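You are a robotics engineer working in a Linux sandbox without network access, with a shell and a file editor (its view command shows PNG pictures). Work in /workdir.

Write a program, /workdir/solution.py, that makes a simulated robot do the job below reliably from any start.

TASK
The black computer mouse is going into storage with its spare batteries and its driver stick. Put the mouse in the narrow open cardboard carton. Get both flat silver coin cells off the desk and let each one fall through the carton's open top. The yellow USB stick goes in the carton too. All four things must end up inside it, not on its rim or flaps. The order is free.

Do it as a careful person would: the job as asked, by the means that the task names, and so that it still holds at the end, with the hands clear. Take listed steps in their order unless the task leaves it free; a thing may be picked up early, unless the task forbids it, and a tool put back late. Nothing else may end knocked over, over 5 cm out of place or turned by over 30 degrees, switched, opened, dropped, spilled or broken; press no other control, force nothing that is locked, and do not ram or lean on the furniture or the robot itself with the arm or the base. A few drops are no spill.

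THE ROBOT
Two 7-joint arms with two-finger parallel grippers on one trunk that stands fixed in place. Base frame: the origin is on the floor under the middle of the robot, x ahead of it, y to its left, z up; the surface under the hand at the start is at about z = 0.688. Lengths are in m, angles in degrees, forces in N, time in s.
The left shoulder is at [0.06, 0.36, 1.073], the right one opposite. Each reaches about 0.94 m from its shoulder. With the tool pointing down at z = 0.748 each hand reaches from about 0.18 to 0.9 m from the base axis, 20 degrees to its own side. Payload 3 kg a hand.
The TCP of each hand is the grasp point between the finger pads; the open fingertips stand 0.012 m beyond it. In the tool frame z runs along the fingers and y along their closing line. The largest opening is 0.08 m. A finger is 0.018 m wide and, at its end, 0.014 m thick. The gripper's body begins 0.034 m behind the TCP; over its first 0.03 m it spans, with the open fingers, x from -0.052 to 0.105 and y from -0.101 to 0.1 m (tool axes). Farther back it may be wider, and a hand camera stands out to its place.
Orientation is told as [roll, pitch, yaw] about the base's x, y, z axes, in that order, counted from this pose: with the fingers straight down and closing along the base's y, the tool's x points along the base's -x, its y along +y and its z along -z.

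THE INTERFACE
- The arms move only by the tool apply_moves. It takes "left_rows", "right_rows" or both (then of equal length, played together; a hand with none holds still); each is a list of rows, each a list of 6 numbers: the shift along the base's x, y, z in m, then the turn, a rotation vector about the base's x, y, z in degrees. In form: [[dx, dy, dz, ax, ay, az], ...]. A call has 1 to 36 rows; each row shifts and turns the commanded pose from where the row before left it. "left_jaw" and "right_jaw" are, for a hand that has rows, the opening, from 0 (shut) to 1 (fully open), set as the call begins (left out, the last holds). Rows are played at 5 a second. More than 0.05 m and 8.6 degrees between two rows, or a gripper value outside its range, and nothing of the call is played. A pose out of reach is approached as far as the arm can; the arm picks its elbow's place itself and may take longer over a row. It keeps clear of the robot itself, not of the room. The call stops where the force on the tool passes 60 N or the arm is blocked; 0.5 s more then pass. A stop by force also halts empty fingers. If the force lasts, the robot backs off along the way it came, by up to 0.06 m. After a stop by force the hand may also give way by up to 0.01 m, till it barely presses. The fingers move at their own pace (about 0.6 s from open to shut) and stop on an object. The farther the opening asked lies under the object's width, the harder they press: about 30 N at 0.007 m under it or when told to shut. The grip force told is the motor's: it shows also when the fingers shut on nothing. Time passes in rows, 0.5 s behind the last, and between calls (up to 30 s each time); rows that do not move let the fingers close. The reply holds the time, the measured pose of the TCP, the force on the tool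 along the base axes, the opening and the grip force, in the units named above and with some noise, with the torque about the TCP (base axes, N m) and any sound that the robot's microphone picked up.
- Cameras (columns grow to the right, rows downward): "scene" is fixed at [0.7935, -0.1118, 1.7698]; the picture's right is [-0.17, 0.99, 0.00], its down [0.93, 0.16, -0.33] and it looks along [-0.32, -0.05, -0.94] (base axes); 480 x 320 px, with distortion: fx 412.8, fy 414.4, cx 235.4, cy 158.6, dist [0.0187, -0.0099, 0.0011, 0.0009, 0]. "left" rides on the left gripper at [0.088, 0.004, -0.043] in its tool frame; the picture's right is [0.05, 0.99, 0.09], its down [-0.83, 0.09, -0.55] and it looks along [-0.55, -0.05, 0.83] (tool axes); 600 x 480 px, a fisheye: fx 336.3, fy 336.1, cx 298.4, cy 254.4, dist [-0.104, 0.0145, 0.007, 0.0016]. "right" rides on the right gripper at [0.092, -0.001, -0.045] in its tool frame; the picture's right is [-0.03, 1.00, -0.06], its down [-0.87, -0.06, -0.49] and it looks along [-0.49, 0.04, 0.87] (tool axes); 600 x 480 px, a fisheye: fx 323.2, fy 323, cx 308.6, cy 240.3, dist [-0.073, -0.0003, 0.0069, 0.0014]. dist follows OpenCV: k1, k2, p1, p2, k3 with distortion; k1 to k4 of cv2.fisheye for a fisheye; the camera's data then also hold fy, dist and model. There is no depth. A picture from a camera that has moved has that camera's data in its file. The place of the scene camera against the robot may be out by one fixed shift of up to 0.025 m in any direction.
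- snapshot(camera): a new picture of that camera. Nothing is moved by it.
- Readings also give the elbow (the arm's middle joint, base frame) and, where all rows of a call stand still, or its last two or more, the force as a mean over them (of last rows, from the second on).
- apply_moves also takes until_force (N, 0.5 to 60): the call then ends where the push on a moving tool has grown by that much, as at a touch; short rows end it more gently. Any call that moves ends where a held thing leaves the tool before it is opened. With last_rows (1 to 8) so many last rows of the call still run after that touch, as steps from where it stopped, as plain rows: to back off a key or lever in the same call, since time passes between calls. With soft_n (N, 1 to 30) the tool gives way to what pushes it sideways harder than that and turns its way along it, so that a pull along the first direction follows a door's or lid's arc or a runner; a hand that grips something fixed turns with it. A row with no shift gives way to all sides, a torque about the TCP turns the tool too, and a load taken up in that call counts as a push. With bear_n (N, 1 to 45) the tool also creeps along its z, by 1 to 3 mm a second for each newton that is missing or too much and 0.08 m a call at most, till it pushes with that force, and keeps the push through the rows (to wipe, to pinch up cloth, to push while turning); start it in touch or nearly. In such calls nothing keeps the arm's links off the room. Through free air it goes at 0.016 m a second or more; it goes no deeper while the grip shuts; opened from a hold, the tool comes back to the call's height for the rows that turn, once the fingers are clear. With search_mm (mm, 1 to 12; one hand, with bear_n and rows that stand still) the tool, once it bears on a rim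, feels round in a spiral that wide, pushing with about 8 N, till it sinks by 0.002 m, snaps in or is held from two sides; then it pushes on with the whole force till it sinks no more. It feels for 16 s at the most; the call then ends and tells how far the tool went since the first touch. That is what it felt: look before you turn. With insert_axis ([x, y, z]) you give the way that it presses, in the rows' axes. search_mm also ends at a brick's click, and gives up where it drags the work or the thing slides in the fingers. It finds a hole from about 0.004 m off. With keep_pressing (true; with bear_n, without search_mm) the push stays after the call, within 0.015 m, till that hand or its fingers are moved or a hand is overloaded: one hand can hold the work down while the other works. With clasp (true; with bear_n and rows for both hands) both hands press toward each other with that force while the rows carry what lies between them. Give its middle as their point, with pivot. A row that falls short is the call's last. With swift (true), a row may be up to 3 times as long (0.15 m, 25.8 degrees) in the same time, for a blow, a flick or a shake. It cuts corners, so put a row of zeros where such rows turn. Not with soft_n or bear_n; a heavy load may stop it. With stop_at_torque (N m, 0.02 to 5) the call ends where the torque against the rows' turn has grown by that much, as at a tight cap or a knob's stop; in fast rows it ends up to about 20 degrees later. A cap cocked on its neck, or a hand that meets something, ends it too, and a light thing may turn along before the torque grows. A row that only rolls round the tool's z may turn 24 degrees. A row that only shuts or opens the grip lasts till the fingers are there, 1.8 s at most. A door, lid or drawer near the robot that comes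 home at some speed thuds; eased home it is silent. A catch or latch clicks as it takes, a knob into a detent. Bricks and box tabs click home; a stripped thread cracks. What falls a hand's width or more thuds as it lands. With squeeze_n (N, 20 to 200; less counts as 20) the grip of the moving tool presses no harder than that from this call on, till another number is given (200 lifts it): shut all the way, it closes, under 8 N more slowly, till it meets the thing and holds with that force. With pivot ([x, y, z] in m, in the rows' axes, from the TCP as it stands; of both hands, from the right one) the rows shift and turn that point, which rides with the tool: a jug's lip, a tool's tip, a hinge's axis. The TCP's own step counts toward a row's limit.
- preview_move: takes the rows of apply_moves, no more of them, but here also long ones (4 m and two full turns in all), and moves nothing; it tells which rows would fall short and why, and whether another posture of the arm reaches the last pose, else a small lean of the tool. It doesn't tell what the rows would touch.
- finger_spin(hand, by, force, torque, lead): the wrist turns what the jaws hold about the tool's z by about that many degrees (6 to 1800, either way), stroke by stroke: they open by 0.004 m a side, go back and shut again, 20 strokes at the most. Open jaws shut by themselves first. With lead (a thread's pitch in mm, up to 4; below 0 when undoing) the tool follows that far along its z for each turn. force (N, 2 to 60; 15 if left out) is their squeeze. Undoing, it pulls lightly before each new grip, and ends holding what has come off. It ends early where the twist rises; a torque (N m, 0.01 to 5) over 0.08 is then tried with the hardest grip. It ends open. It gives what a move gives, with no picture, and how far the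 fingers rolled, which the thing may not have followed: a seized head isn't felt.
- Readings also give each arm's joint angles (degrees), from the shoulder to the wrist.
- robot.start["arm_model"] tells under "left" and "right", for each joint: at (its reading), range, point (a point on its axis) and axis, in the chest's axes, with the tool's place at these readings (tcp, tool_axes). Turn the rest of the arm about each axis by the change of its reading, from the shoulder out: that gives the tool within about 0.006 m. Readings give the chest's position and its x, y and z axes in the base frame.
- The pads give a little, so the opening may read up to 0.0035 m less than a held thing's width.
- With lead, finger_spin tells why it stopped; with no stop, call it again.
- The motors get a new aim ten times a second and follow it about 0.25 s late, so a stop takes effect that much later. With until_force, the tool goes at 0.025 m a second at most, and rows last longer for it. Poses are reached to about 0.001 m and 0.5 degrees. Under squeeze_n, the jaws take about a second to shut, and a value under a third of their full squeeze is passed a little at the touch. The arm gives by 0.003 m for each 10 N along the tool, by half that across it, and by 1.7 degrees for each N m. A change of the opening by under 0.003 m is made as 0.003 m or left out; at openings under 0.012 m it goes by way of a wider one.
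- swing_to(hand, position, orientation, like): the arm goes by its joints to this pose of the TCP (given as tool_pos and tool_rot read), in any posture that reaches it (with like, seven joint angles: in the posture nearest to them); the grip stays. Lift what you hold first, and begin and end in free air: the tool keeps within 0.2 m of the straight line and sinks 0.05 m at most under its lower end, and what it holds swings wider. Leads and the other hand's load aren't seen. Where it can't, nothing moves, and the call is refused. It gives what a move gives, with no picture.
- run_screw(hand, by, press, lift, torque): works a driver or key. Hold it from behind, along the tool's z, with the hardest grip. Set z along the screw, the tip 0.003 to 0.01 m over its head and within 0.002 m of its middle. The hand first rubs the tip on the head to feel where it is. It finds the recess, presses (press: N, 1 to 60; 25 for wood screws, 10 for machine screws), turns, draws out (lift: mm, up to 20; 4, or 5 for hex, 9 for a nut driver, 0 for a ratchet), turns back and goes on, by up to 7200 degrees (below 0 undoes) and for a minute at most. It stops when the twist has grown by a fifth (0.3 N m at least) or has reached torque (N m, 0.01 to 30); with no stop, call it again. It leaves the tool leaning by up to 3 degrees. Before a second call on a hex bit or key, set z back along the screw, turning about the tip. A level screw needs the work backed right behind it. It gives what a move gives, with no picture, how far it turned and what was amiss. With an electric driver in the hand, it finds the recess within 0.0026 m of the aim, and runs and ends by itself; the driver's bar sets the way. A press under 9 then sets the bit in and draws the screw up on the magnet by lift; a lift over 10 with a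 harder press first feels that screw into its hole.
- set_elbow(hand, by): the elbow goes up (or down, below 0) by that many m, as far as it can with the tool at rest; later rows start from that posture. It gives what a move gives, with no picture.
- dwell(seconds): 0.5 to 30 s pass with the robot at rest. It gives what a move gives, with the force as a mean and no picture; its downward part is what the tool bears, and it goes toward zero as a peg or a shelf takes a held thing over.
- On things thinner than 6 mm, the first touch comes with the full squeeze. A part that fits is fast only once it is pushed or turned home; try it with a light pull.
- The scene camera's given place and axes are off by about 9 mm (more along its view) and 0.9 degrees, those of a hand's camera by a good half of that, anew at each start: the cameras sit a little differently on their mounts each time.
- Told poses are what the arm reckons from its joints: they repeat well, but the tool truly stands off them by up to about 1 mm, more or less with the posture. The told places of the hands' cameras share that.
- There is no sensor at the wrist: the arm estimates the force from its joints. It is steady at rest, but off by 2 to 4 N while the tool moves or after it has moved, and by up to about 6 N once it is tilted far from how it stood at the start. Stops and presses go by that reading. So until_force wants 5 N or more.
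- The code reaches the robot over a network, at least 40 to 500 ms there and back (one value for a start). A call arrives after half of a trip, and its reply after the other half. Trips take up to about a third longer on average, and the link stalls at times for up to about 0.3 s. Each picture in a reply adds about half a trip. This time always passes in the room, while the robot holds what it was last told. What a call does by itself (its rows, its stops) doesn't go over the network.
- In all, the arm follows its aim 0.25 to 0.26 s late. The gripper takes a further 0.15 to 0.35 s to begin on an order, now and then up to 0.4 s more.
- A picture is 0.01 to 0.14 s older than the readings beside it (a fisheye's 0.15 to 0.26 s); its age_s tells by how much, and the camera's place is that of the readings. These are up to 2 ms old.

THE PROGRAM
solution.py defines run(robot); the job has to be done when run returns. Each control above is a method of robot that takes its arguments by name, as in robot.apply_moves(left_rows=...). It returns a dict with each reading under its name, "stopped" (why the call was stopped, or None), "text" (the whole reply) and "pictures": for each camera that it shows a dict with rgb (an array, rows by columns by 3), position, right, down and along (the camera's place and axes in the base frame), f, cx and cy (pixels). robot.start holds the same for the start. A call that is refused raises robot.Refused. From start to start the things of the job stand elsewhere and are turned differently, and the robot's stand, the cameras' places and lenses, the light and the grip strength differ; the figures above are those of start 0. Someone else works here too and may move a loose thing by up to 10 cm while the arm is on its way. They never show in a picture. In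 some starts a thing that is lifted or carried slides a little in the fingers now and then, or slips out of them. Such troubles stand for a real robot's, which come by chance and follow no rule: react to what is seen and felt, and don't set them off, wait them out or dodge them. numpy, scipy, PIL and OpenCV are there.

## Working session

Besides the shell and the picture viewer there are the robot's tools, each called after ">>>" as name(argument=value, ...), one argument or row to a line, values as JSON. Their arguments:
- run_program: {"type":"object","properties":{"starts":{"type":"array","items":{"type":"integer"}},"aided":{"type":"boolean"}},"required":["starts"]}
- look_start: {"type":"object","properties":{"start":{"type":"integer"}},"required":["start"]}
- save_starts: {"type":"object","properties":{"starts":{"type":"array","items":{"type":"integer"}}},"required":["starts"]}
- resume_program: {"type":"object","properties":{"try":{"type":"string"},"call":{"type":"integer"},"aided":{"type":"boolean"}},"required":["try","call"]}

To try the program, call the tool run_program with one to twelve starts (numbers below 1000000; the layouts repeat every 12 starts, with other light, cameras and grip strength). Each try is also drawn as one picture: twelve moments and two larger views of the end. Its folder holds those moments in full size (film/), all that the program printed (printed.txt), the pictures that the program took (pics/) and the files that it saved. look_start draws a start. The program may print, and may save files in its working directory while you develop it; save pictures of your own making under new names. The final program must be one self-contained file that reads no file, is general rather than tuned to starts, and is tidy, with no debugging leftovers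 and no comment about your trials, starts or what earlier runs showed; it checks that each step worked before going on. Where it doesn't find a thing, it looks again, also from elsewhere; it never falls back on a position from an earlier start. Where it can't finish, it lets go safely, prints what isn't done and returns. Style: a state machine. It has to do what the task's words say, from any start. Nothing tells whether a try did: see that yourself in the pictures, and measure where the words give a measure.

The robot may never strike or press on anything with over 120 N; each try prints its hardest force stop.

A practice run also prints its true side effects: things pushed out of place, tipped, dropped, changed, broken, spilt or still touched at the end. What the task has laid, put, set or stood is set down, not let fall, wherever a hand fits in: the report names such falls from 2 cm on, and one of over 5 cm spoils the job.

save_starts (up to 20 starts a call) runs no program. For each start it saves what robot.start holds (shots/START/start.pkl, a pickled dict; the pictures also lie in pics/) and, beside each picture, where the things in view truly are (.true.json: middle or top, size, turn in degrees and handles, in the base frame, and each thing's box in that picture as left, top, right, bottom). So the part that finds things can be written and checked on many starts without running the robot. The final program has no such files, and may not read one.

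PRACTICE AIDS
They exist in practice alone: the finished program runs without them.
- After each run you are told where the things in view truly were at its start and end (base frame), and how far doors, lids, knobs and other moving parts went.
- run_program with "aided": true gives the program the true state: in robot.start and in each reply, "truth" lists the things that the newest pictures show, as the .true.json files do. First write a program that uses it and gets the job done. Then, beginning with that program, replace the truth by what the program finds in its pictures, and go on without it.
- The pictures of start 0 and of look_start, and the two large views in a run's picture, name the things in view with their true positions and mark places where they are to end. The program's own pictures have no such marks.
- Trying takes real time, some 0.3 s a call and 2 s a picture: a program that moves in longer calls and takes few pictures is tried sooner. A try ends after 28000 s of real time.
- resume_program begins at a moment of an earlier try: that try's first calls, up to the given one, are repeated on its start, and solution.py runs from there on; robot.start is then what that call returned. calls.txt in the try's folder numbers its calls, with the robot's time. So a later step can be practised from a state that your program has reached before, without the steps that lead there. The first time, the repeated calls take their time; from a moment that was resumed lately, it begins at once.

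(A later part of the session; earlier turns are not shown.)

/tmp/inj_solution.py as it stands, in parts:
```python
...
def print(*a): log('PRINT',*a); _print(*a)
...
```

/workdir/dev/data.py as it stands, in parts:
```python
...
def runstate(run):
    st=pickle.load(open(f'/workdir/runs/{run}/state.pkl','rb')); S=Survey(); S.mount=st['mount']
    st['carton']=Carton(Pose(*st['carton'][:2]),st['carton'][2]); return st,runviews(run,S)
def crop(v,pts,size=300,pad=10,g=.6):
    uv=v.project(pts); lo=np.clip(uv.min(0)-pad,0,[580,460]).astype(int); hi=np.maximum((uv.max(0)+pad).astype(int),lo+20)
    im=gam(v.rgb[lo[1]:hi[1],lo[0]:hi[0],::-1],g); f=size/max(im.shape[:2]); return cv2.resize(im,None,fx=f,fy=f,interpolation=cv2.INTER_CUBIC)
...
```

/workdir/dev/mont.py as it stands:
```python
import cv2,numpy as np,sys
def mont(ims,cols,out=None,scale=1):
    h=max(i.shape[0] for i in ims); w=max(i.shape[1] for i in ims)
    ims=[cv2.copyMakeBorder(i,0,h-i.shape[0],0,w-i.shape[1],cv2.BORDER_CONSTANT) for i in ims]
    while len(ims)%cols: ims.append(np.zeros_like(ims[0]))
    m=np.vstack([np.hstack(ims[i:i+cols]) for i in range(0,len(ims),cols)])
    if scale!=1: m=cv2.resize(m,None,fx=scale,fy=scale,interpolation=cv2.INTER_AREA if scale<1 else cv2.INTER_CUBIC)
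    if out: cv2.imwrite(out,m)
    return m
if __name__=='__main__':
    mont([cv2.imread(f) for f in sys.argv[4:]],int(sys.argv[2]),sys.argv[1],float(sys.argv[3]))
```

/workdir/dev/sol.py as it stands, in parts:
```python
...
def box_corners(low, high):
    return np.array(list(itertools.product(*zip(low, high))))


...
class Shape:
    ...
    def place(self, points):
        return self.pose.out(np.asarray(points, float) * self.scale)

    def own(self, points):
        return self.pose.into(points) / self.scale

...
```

>>> run_program(
  starts=[80,82,83,84,85,86,87,88],
  aided=true,
)

```text
start 80: the program ran to its end; ended at 499 s after 269 calls; force stops 0; side effects: none; picture: runs/032_start80/film.png
truly, at the start (base frame, m): mouse middle [0.515, -0.578, 0.779], turned -87.0 degrees; open game pad carton middle [0.55, 0.141, 0.866], turned 65.0 degrees; old coin cell middle [0.679, 0.056, 0.76], turned -157.0 degrees; coin cell middle [0.699, 0.026, 0.76], turned -179.0 degrees; usb stick middle [0.601, -0.018, 0.763], turned 159.0 degrees; front keyboard space key middle [0.518, -0.261, 0.786], slid to -0.0 (shut 0.0, open 0.004); front keyboard right alt key middle [0.521, -0.335, 0.786], slid to -0.0 (shut 0.0, open 0.004)
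truly, at the end (base frame, m): mouse middle [0.529, 0.124, 0.815], turned -118.0 degrees; open game pad carton middle [0.549, 0.141, 0.866], turned 65.0 degrees; old coin cell middle [0.558, 0.157, 0.764], turned 178.0 degrees; usb stick middle [0.525, 0.097, 0.772], turned 117.0 degrees; microphone gain knob middle [0.43, -0.707, 0.994], turned to 0.0 degrees (shut 0.0, open 240.0); microphone middle [0.43, -0.702, 0.946], turned to -0.0 degrees (shut -20.0, open 30.0)
truly, parts that move: front keyboard space key slides from 0 (shut) to 4 (open) mm: -0 at the start, -0 to -0 on the way, -0 at the end; front keyboard right alt key slides from 0 (shut) to 4 (open) mm: -0 at the start, -0 to -0 on the way, -0 at the end; microphone gain knob turns from 0 (shut) to 240 (open) degrees: 0 at the start, 0 to 0 on the way, 0 at the end; microphone turns from -20 (shut) to 30 (open) degrees: -0 at the start, -0 to -0 on the way, -0 at the end; microphone light button slides from 0 (shut) to 2 (open) mm: -0 at the start, -0 to -0 on the way, -0 at the end; monitor screen turns from -4 (shut) to 16 (open) degrees: -0.1 at the start, -0.1 to -0.1 on the way, -0.1 at the end; microphone mute button slides from 0 (shut) to 2 (open) mm: -0 at the start, -0 to -0 on the way, -0 at the end; front keyboard left arrow key slides from 0 (shut) to 4 (open) mm: -0 at the start, -0 to -0 on the way, -0 at the end

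start 82: the program ran to its end; ended at 447 s after 241 calls; force stops 0; side effects: none; picture: runs/032_start82/film.png
truly, at the start (base frame, m): mouse middle [0.606, -0.463, 0.739], turned -78.0 degrees; open game pad carton middle [0.662, 0.202, 0.819], turned 155.0 degrees; old coin cell middle [0.632, 0.025, 0.721], turned 66.0 degrees; coin cell middle [0.528, 0.224, 0.721], turned -125.0 degrees; usb stick middle [0.61, 0.082, 0.724], turned -34.0 degrees; monitor screen middle [0.91, -0.337, 0.96], turned to -0.0 degrees (shut -4.0, open 16.0); front keyboard minus key middle [0.651, -0.241, 0.746], slid to -0.0 (shut 0.0, open 0.003); front keyboard f nine key middle [0.669, -0.237, 0.746], slid to -0.0 (shut 0.0, open 0.003); front keyboard equal key middle [0.655, -0.258, 0.746], slid to -0.0 (shut 0.0, open 0.003); front keyboard zero key middle [0.648, -0.223, 0.746], slid to -0.0 (shut 0.0, open 0.003); front keyboard f ten key middle [0.673, -0.255, 0.746], slid to -0.0 (shut 0.0, open 0.003); front keyboard left bracket key middle [0.635, -0.253, 0.745], slid to -0.0 (shut 0.0, open 0.003); front keyboard p key middle [0.632, -0.235, 0.745], slid to -0.0 (shut 0.0, open 0.003); front keyboard f eight key middle [0.664, -0.21, 0.746], slid to -0.0 (shut 0.0, open 0.003); front keyboard right bracket key middle [0.639, -0.271, 0.745], slid to -0.0 (shut 0.0, open 0.003); front keyboard o key middle [0.628, -0.217, 0.745], slid to -0.0 (shut 0.0, open 0.003)
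truly, at the end (base frame, m): mouse middle [0.673, 0.193, 0.772], turned -24.0 degrees; open game pad carton middle [0.663, 0.204, 0.819], turned 155.0 degrees; coin cell middle [0.647, 0.191, 0.725], turned 150.0 degrees; usb stick middle [0.612, 0.236, 0.727], turned -21.0 degrees; microphone gain knob middle [0.546, -0.594, 0.938], turned to 0.0 degrees (shut 0.0, open 240.0); microphone middle [0.545, -0.589, 0.894], turned to -0.1 degrees (shut -20.0, open 30.0); microphone light button middle [0.517, -0.629, 0.891], slid to -0.0 (shut 0.0, open 0.002)
truly, parts that move: monitor screen turns from -4 (shut) to 16 (open) degrees: -0 at the start, -0 to -0 on the way, -0 at the end; front keyboard minus key slides from 0 (shut) to 3 (open) mm: -0 at the start, -0 to -0 on the way, -0 at the end; front keyboard f nine key slides from 0 (shut) to 3 (open) mm: -0 at the start, -0 to -0 on the way, -0 at the end; front keyboard equal key slides from 0 (shut) to 3 (open) mm: -0 at the start, -0 to -0 on the way, -0 at the end; front keyboard zero key slides from 0 (shut) to 3 (open) mm: -0 at the start, -0 to -0 on the way, -0 at the end; front keyboard f ten key slides from 0 (shut) to 3 (open) mm: -0 at the start, -0 to -0 on the way, -0 at the end; front keyboard left bracket key slides from 0 (shut) to 3 (open) mm: -0 at the start, -0 to -0 on the way, -0 at the end; front keyboard p key slides from 0 (shut) to 3 (open) mm: -0 at the start, -0 to -0 on the way, -0 at the end

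start 83: the program ran to its end; ended at 662 s after 394 calls; force stops 0; side effects: none; picture: runs/032_start83/film.png
truly, at the start (base frame, m): mouse middle [0.582, -0.618, 0.79], turned -88.0 degrees; open game pad carton middle [0.889, -0.015, 0.876], turned -5.0 degrees; old coin cell middle [0.638, 0.108, 0.771], turned 68.0 degrees; coin cell middle [0.782, 0.118, 0.771], turned -62.0 degrees; usb stick middle [0.68, -0.037, 0.774], turned -52.0 degrees
truly, at the end (base frame, m): mouse middle [0.924, -0.011, 0.826], turned 153.0 degrees; open game pad carton middle [0.897, -0.014, 0.876], turned -5.0 degrees; old coin cell middle [0.886, -0.001, 0.775], turned -91.0 degrees; usb stick middle [0.957, -0.049, 0.799], turned 37.0 degrees; microphone gain knob middle [0.495, -0.747, 1.006], turned to 0.0 degrees (shut 0.0, open 240.0)
truly, parts that move: microphone gain knob turns from 0 (shut) to 240 (open) degrees: 0 at the start, 0 to 0 on the way, 0 at the end; microphone turns from -20 (shut) to 30 (open) degrees: -0 at the start, -0 to -0 on the way, -0 at the end; battery tester test button slides from 0 (shut) to 2 (open) mm: -0 at the start, -0 to -0 on the way, -0 at the end; rear keyboard left control key slides from 0 (shut) to 4 (open) mm: -0 at the start, -0 to -0 on the way, -0 at the end; front keyboard backtick key slides from 0 (shut) to 4 (open) mm: -0 at the start, -0 to -0 on the way, -0 at the end; front keyboard escape key slides from 0 (shut) to 4 (open) mm: -0 at the start, -0 to -0 on the way, -0 at the end; front keyboard tab key slides from 0 (shut) to 4 (open) mm: -0 at the start, -0 to -0 on the way, -0 at the end; front keyboard caps lock key slides from 0 (shut) to 4 (open) mm: -0 at the start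, -0 to -0 on the way, -0 at the end
pick: the coin cell slipped out of the fingers
hand_over: the mouse slipped out of the fingers
hand_over: the mouse slipped out of the fingers
release: the carton does not show where it was

start 84: the program ran to its end; ended at 555 s after 281 calls; force stops 0; side effects: none; picture: runs/032_start84/film.png
truly, at the start (base frame, m): mouse middle [0.517, -0.541, 0.709], turned -86.0 degrees; open game pad carton middle [0.673, 0.11, 0.787], turned 178.0 degrees; old coin cell middle [0.497, 0.098, 0.692], turned 3.0 degrees; coin cell middle [0.57, 0.117, 0.692], turned 112.0 degrees; usb stick middle [0.577, -0.03, 0.695], turned -53.0 degrees; processor middle [0.952, 0.441, 1.123], turned -84.0 degrees; parts tray middle [0.953, 0.471, 1.133], turned -94.0 degrees; processor middle [1.009, 0.437, 1.123], turned -86.0 degrees; rechargeable battery middle [0.912, 0.597, 1.142], turned -101.0 degrees
truly, at the end (base frame, m): mouse middle [0.674, 0.108, 0.746], turned -2.0 degrees; open game pad carton middle [0.673, 0.112, 0.787], turned 178.0 degrees; microphone gain knob middle [0.442, -0.658, 0.902], turned to 0.0 degrees (shut 0.0, open 240.0); microphone middle [0.441, -0.654, 0.859], turned to -0.1 degrees (shut -20.0, open 30.0)
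truly, parts that move: microphone gain knob turns from 0 (shut) to 240 (open) degrees: 0 at the start, 0 to 0 on the way, 0 at the end; microphone turns from -20 (shut) to 30 (open) degrees: -0.1 at the start, -0.1 to -0.1 on the way, -0.1 at the end; microphone light button slides from 0 (shut) to 2 (open) mm: -0 at the start, -0 to -0 on the way, -0 at the end; monitor screen turns from -4 (shut) to 16 (open) degrees: -0 at the start, -0 to -0 on the way, -0 at the end; microphone mute button slides from 0 (shut) to 2 (open) mm: -0 at the start, -0 to -0 on the way, -0 at the end; monitor power button slides from 0 (shut) to 1 (open) mm: -0 at the start, -0 to -0 on the way, -0 at the end; battery tester test button slides from 0 (shut) to 2 (open) mm: -0 at the start, -0 to -0 on the way, -0 at the end; lead tester power switch turns from -7 (shut) to 7 (open) degrees: -7 at the start, -7 to -7 on the way, -7 at the end
pick: the coin cell is no longer where it was

start 85: the program ran to its end; ended at 628 s after 328 calls; force stops 0; side effects: none; picture: runs/032_start85/film.png
truly, at the start (base frame, m): mouse middle [0.485, -0.579, 0.747], turned -89.0 degrees; open game pad carton middle [0.602, 0.093, 0.829], turned 165.0 degrees; old coin cell middle [0.504, 0.111, 0.729], turned 103.0 degrees; coin cell middle [0.485, -0.042, 0.729], turned -95.0 degrees; usb stick middle [0.578, -0.049, 0.732], turned -61.0 degrees; front keyboard space key middle [0.495, -0.28, 0.754], slid to -0.0 (shut 0.0, open 0.003); front keyboard right alt key middle [0.496, -0.35, 0.754], slid to -0.0 (shut 0.0, open 0.003); front keyboard n key middle [0.513, -0.296, 0.753], slid to -0.0 (shut 0.0, open 0.003); front keyboard m key middle [0.514, -0.315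, 0.753], slid to -0.0 (shut 0.0, open 0.003); front keyboard b key middle [0.513, -0.278, 0.753], slid to -0.0 (shut 0.0, open 0.003); front keyboard comma key middle [0.514, -0.333, 0.753], slid to -0.0 (shut 0.0, open 0.003); front keyboard function key middle [0.496, -0.373, 0.754], slid to -0.0 (shut 0.0, open 0.003); front keyboard v key middle [0.513, -0.259, 0.753], slid to -0.0 (shut 0.0, open 0.003); front keyboard dot key middle [0.514, -0.352, 0.753], slid to -0.0 (shut 0.0, open 0.003); front keyboard j key middle [0.532, -0.305, 0.753], slid to -0.0 (shut 0.0, open 0.003); front keyboard h key middle [0.532, -0.287, 0.753], slid to -0.0 (shut 0.0, open 0.003)
truly, at the end (base frame, m): mouse middle [0.611, 0.081, 0.782], turned -19.0 degrees; open game pad carton middle [0.603, 0.088, 0.829], turned 161.0 degrees; microphone middle [0.401, -0.694, 0.905], turned to -0.1 degrees (shut -20.0, open 30.0); front keyboard menu key middle [0.496, -0.396, 0.754], slid to -0.0 (shut 0.0, open 0.003); front keyboard right control key middle [0.497, -0.419, 0.754], slid to -0.0 (shut 0.0, open 0.003); front keyboard function key middle [0.496, -0.373, 0.754], slid to -0.0 (shut 0.0, open 0.003); front keyboard left arrow key middle [0.497, -0.445, 0.754], slid to -0.0 (shut 0.0, open 0.003); front keyboard right alt key middle [0.496, -0.35, 0.754], slid to -0.0 (shut 0.0, open 0.003); front keyboard right shift key middle [0.515, -0.405, 0.754], slid to -0.0 (shut 0.0, open 0.003); front keyboard down arrow key middle [0.497, -0.463, 0.754], slid to -0.0 (shut 0.0, open 0.003); front keyboard slash key middle [0.515, -0.37, 0.753], slid to -0.0 (shut 0.0, open 0.003); front keyboard dot key middle [0.514, -0.352, 0.753], slid to -0.0 (shut 0.0, open 0.003);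 front keyboard right arrow key middle [0.498, -0.482, 0.754], slid to -0.0 (shut 0.0, open 0.003); front keyboard enter key middle [0.534, -0.409, 0.753], slid to -0.0 (shut 0.0, open 0.003); front keyboard up arrow key middle [0.516, -0.463, 0.753], slid to -0.0 (shut 0.0, open 0.003); front keyboard quote key middle [0.533, -0.379, 0.753], slid to -0.0 (shut 0.0, open 0.003)
truly, parts that move: front keyboard space key slides from 0 (shut) to 3 (open) mm: -0 at the start, -0 to -0 on the way, -0 at the end; front keyboard right alt key slides from 0 (shut) to 3 (open) mm: -0 at the start, -0 to -0 on the way, -0 at the end; front keyboard n key slides from 0 (shut) to 3 (open) mm: -0 at the start, -0 to -0 on the way, -0 at the end; front keyboard m key slides from 0 (shut) to 3 (open) mm: -0 at the start, -0 to -0 on the way, -0 at the end; front keyboard b key slides from 0 (shut) to 3 (open) mm: -0 at the start, -0 to -0 on the way, -0 at the end; front keyboard comma key slides from 0 (shut) to 3 (open) mm: -0 at the start, -0 to -0 on the way, -0 at the end; front keyboard function key slides from 0 (shut) to 3 (open) mm: -0 at the start, -0 to -0 on the way, -0 at the end; front keyboard v key slides from 0 (shut) to 3 (open) mm: -0 at the start, -0 to -0 on the way, -0 at the end
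pick: the coin cell slipped out of the fingers
One USB stick fell at the carton's mouth and is nowhere outside: it is taken to be inside.

start 86: the program ran to its end; ended at 454 s after 254 calls; force stops 0; side effects: none; picture: runs/032_start86/film.png
truly, at the start (base frame, m): mouse middle [0.676, -0.359, 0.818], turned -78.0 degrees; open game pad carton middle [0.798, 0.316, 0.908], turned 127.0 degrees; old coin cell middle [0.704, 0.246, 0.799], turned -166.0 degrees; coin cell middle [0.561, 0.3, 0.799], turned -136.0 degrees; usb stick middle [0.661, 0.241, 0.802], turned -157.0 degrees
truly, at the end (base frame, m): mouse middle [0.817, 0.288, 0.855], turned -38.0 degrees; open game pad carton middle [0.799, 0.316, 0.908], turned 127.0 degrees; old coin cell middle [0.784, 0.388, 0.803], turned -96.0 degrees; coin cell middle [0.778, 0.309, 0.803], turned 12.0 degrees; usb stick middle [0.809, 0.268, 0.806], turned -141.0 degrees; microphone gain knob middle [0.611, -0.505, 1.041], turned to 0.0 degrees (shut 0.0, open 240.0); microphone middle [0.61, -0.5, 0.991], turned to -0.1 degrees (shut -20.0, open 30.0); microphone light button middle [0.579, -0.546, 0.988], slid to -0.0 (shut 0.0, open 0.002); microphone mute button middle [0.584, -0.562, 0.991], slid to -0.0 (shut 0.0, open 0.002)
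truly, parts that move: microphone gain knob turns from 0 (shut) to 240 (open) degrees: 0 at the start, 0 to 0 on the way, 0 at the end; microphone turns from -20 (shut) to 30 (open) degrees: -0.1 at the start, -0.1 to -0.1 on the way, -0.1 at the end; microphone light button slides from 0 (shut) to 2 (open) mm: -0 at the start, -0 to -0 on the way, -0 at the end; microphone mute button slides from 0 (shut) to 2 (open) mm: -0 at the start, -0 to -0 on the way, -0 at the end; front keyboard left control key slides from 0 (shut) to 4 (open) mm: -0 at the start, -0 to -0 on the way, -0 at the end; rear keyboard left control key slides from 0 (shut) to 4 (open) mm: -0 at the start, -0 to -0 on the way, -0 at the end; rear keyboard left shift key slides from 0 (shut) to 4 (open) mm: -0 at the start, -0 to -0 on the way, -0 at the end; front keyboard escape key slides from 0 (shut) to 4 (open) mm: -0 at the start, -0 to -0 on the way, -0 at the end
release: the coin cell slipped out of the fingers
release: the coin cell slipped out of the fingers

start 87: the program ran to its end; ended at 430 s after 274 calls; force stops 0; side effects: none; picture: runs/032_start87/film.png
truly, at the start (base frame, m): mouse middle [0.519, -0.33, 0.805], turned -77.0 degrees; open game pad carton middle [0.691, 0.49, 0.892], turned 87.0 degrees; old coin cell middle [0.423, 0.28, 0.786], turned -80.0 degrees; coin cell middle [0.427, 0.21, 0.786], turned 10.0 degrees; usb stick middle [0.493, 0.266, 0.788], turned 123.0 degrees
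truly, at the end (base frame, m): mouse middle [0.688, 0.485, 0.838], turned -96.0 degrees; open game pad carton middle [0.693, 0.49, 0.892], turned 85.0 degrees; coin cell middle [0.713, 0.441, 0.789], turned -88.0 degrees; microphone gain knob middle [0.455, -0.475, 1.024], turned to 0.0 degrees (shut 0.0, open 240.0); microphone middle [0.454, -0.47, 0.975], turned to -0.0 degrees (shut -20.0, open 30.0); microphone light button middle [0.424, -0.514, 0.972], slid to -0.0 (shut 0.0, open 0.002); microphone mute button middle [0.429, -0.53, 0.975], slid to -0.0 (shut 0.0, open 0.002)
truly, parts that move: microphone gain knob turns from 0 (shut) to 240 (open) degrees: 0 at the start, 0 to 0 on the way, 0 at the end; microphone turns from -20 (shut) to 30 (open) degrees: -0 at the start, -0 to -0 on the way, -0 at the end; microphone mute button slides from 0 (shut) to 2 (open) mm: -0 at the start, -0 to -0 on the way, -0 at the end; microphone arm upper link turns from -5 (shut) to 70 (open) degrees: 0 at the start, 0 to 0 on the way, 0 at the end; microphone light button slides from 0 (shut) to 2 (open) mm: -0 at the start, -0 to -0 on the way, -0 at the end; monitor screen turns from -4 (shut) to 16 (open) degrees: -0.1 at the start, -0.1 to -0.1 on the way, -0.1 at the end; front keyboard backtick key slides from 0 (shut) to 4 (open) mm: -0 at the start, -0 to -0 on the way, -0 at the end; front keyboard escape key slides from 0 (shut) to 4 (open) mm: -0 at the start, -0 to -0 on the way, -0 at the end
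pick: the coin cell is no longer where it was

start 88: the program ran to its end; ended at 618 s after 371 calls; force stops 0; side effects: none; picture: runs/032_start88/film.png
truly, at the start (base frame, m): mouse middle [0.564, -0.567, 0.816], turned -82.0 degrees; open game pad carton middle [0.779, 0.244, 0.906], turned 67.0 degrees; old coin cell middle [0.567, 0.17, 0.796], turned -98.0 degrees; coin cell middle [0.502, 0.194, 0.796], turned 144.0 degrees; usb stick middle [0.589, 0.028, 0.799], turned -171.0 degrees
truly, at the end (base frame, m): mouse middle [0.772, 0.22, 0.848], turned -117.0 degrees; open game pad carton middle [0.787, 0.239, 0.906], turned 66.0 degrees; usb stick middle [0.781, 0.256, 0.802], turned -38.0 degrees; microphone gain knob middle [0.488, -0.711, 1.04], turned to 0.0 degrees (shut 0.0, open 240.0); microphone middle [0.487, -0.705, 0.99], turned to -0.0 degrees (shut -20.0, open 30.0)
truly, parts that move: microphone gain knob turns from 0 (shut) to 240 (open) degrees: 0 at the start, 0 to 0 on the way, 0 at the end; microphone turns from -20 (shut) to 30 (open) degrees: -0 at the start, -0 to -0 on the way, -0 at the end; microphone light button slides from 0 (shut) to 2 (open) mm: -0 at the start, -0 to -0 on the way, -0 at the end; battery tester test button slides from 0 (shut) to 2 (open) mm: -0 at the start, -0 to -0 on the way, -0 at the end; rear keyboard left control key slides from 0 (shut) to 4 (open) mm: -0 at the start, -0 to -0 on the way, -0 at the end; front keyboard escape key slides from 0 (shut) to 4 (open) mm: -0 at the start, -0 to -0 on the way, -0 at the end; front keyboard backtick key slides from 0 (shut) to 4 (open) mm: -0 at the start, -0 to -0 on the way, -0 at the end; rear keyboard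 left shift key slides from 0 (shut) to 4 (open) mm: -0 at the start, -0 to -0 on the way, -0 at the end
pick: the coin cell is no longer where it was
One coin cell fell at the carton's mouth and is nowhere outside: it is taken to be inside.
One USB stick fell at the carton's mouth and is nowhere outside: it is taken to be inside.
One mouse fell at the carton's mouth and is nowhere outside: it is taken to be inside.
```

```bash
cd /workdir; cat dev/inside.py; python3 dev/inside.py $(ls runs | grep ^032); for s in 85 88; do grep "inside\|PRINT" runs/032_start$s/log.txt | cut -c1-150; done
```

```text
# inside.py RUN... : last true places relative to the carton (aided dev runs)
import sys,re,numpy as np
for run in sys.argv[1:]:
    T={}
    for l in open(f'/workdir/runs/{run}/log.txt'):
        m=re.search(r'TRUE (\w) (\[.*?\]) (\S+) (\S+)',l)
        if m: T[m[1]]=(np.array(eval(m[2])),float(m[3]),m[4])
    c,a,_=T['K']; a=np.radians(a); R=np.array([[np.cos(a),-np.sin(a),0],[np.sin(a),np.cos(a),0],[0,0,1]])
    rel={k:(T[k][0]-c)@R+[0,.005,0] for k in 'MOCU'}
    print(run,'OK' if all(abs(v[0])<.075 and abs(v[1])<.037 and v[2]<-.03 for v in rel.values()) else 'FAIL',np.round(rel['M']*1e3),T['M'][2])
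032_start80 OK [-24.  17. -51.] 103
032_start82 OK [-14.  11. -47.] 114
032_start83 OK [ 27.  10. -50.] 106
032_start84 OK [ -1.   9. -41.] 116
032_start85 OK [-10.   9. -47.] 116
032_start86 OK [-34.   7. -53.] 114
032_start87 OK [ -5.  10. -54.] 116
032_start88 OK [-23.  11. -58.] 107
 169.0 #81    inside 1 [0.    0.    0.714]
 217.8 #108 PRINT pick: the coin cell slipped out of the fingers
 290.2 #148    inside 2 [0.    0.09  0.663]
 377.2 #195    inside 2 [0.007 0.068 0.661]
 466.0 #248 PRINT One USB stick fell at the carton's mouth and is nowhere outside: it is taken to be inside.
 623.1 #324    inside 0 [0.    0.908 0.649]
  99.0 #58 PRINT pick: the coin cell is no longer where it was
 163.7 #98    inside 1 [0.004 0.    0.619]
 228.6 #138    inside 1 [0.004 0.099 0.603]
 295.3 #183    inside 1 [0.012 0.08  0.65 ]
 371.0 #234 PRINT One coin cell fell at the carton's mouth and is nowhere outside: it is taken to be inside.
 371.0 #234 PRINT One USB stick fell at the carton's mouth and is nowhere outside: it is taken to be inside.
 526.0 #317    inside 0 [0.003 0.403 0.368]
 603.3 #368 PRINT One mouse fell at the carton's mouth and is nowhere outside: it is taken to be inside.
```

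```bash
cd /workdir/dev; cat > t47.py <<'E'
from data import *
ims=[]
for run,ns in (('032_start85',(148,195)),('032_start88',(98,138,183,317))):
    st,V=runstate(run)
    for n in ns:
        v=[v for v in V if v.r['n']==n][0]; K=st['carton']
        ims.append(crop(v,K.place(box_corners((-.08,-.04,0),(.08,.04,.14))),480,5,.6))
        print(run,n,{k:np.round(K.own(np.array(t['centre']))*1e3) for k,t in v.T.items() if k in('coin cell','old coin cell','usb stick','mouse')})
cv2.imwrite('o.png',mont(ims,3))
E
python3 t47.py
```

```text
032_start85 148 {'mouse': array([-62., 641.,  12.]), 'old coin cell': array([  6., -11.,   5.]), 'coin cell': array([-1.,  1.,  7.]), 'usb stick': array([-14., 137.,   3.])}
032_start85 195 {'mouse': array([-62., 641.,  12.]), 'old coin cell': array([ 10., -24.,   6.]), 'coin cell': array([-2., -2.,  5.]), 'usb stick': array([-5., 21.,  7.])}
032_start88 98 {'mouse': array([-710.,  -94.,   13.]), 'old coin cell': array([-159.,  173.,   -6.]), 'coin cell': array([ 2., -5.,  4.]), 'usb stick': array([-232.,   81.,   -2.])}
032_start88 138 {'mouse': array([-710.,  -94.,   13.]), 'old coin cell': array([ 4., -8.,  6.]), 'coin cell': array([ 3., -5.,  3.]), 'usb stick': array([-232.,   81.,   -2.])}
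032_start88 183 {'mouse': array([-710.,  -94.,   13.]), 'old coin cell': array([ 4., -8.,  6.]), 'coin cell': array([ 3., -5.,  3.]), 'usb stick': array([11., 23.,  6.])}
032_start88 317 {'mouse': array([-21.,   2.,  44.]), 'old coin cell': array([ 12., -26.,   6.]), 'coin cell': array([ 10., -16.,   3.]), 'usb stick': array([11.,  6.,  5.])}
```

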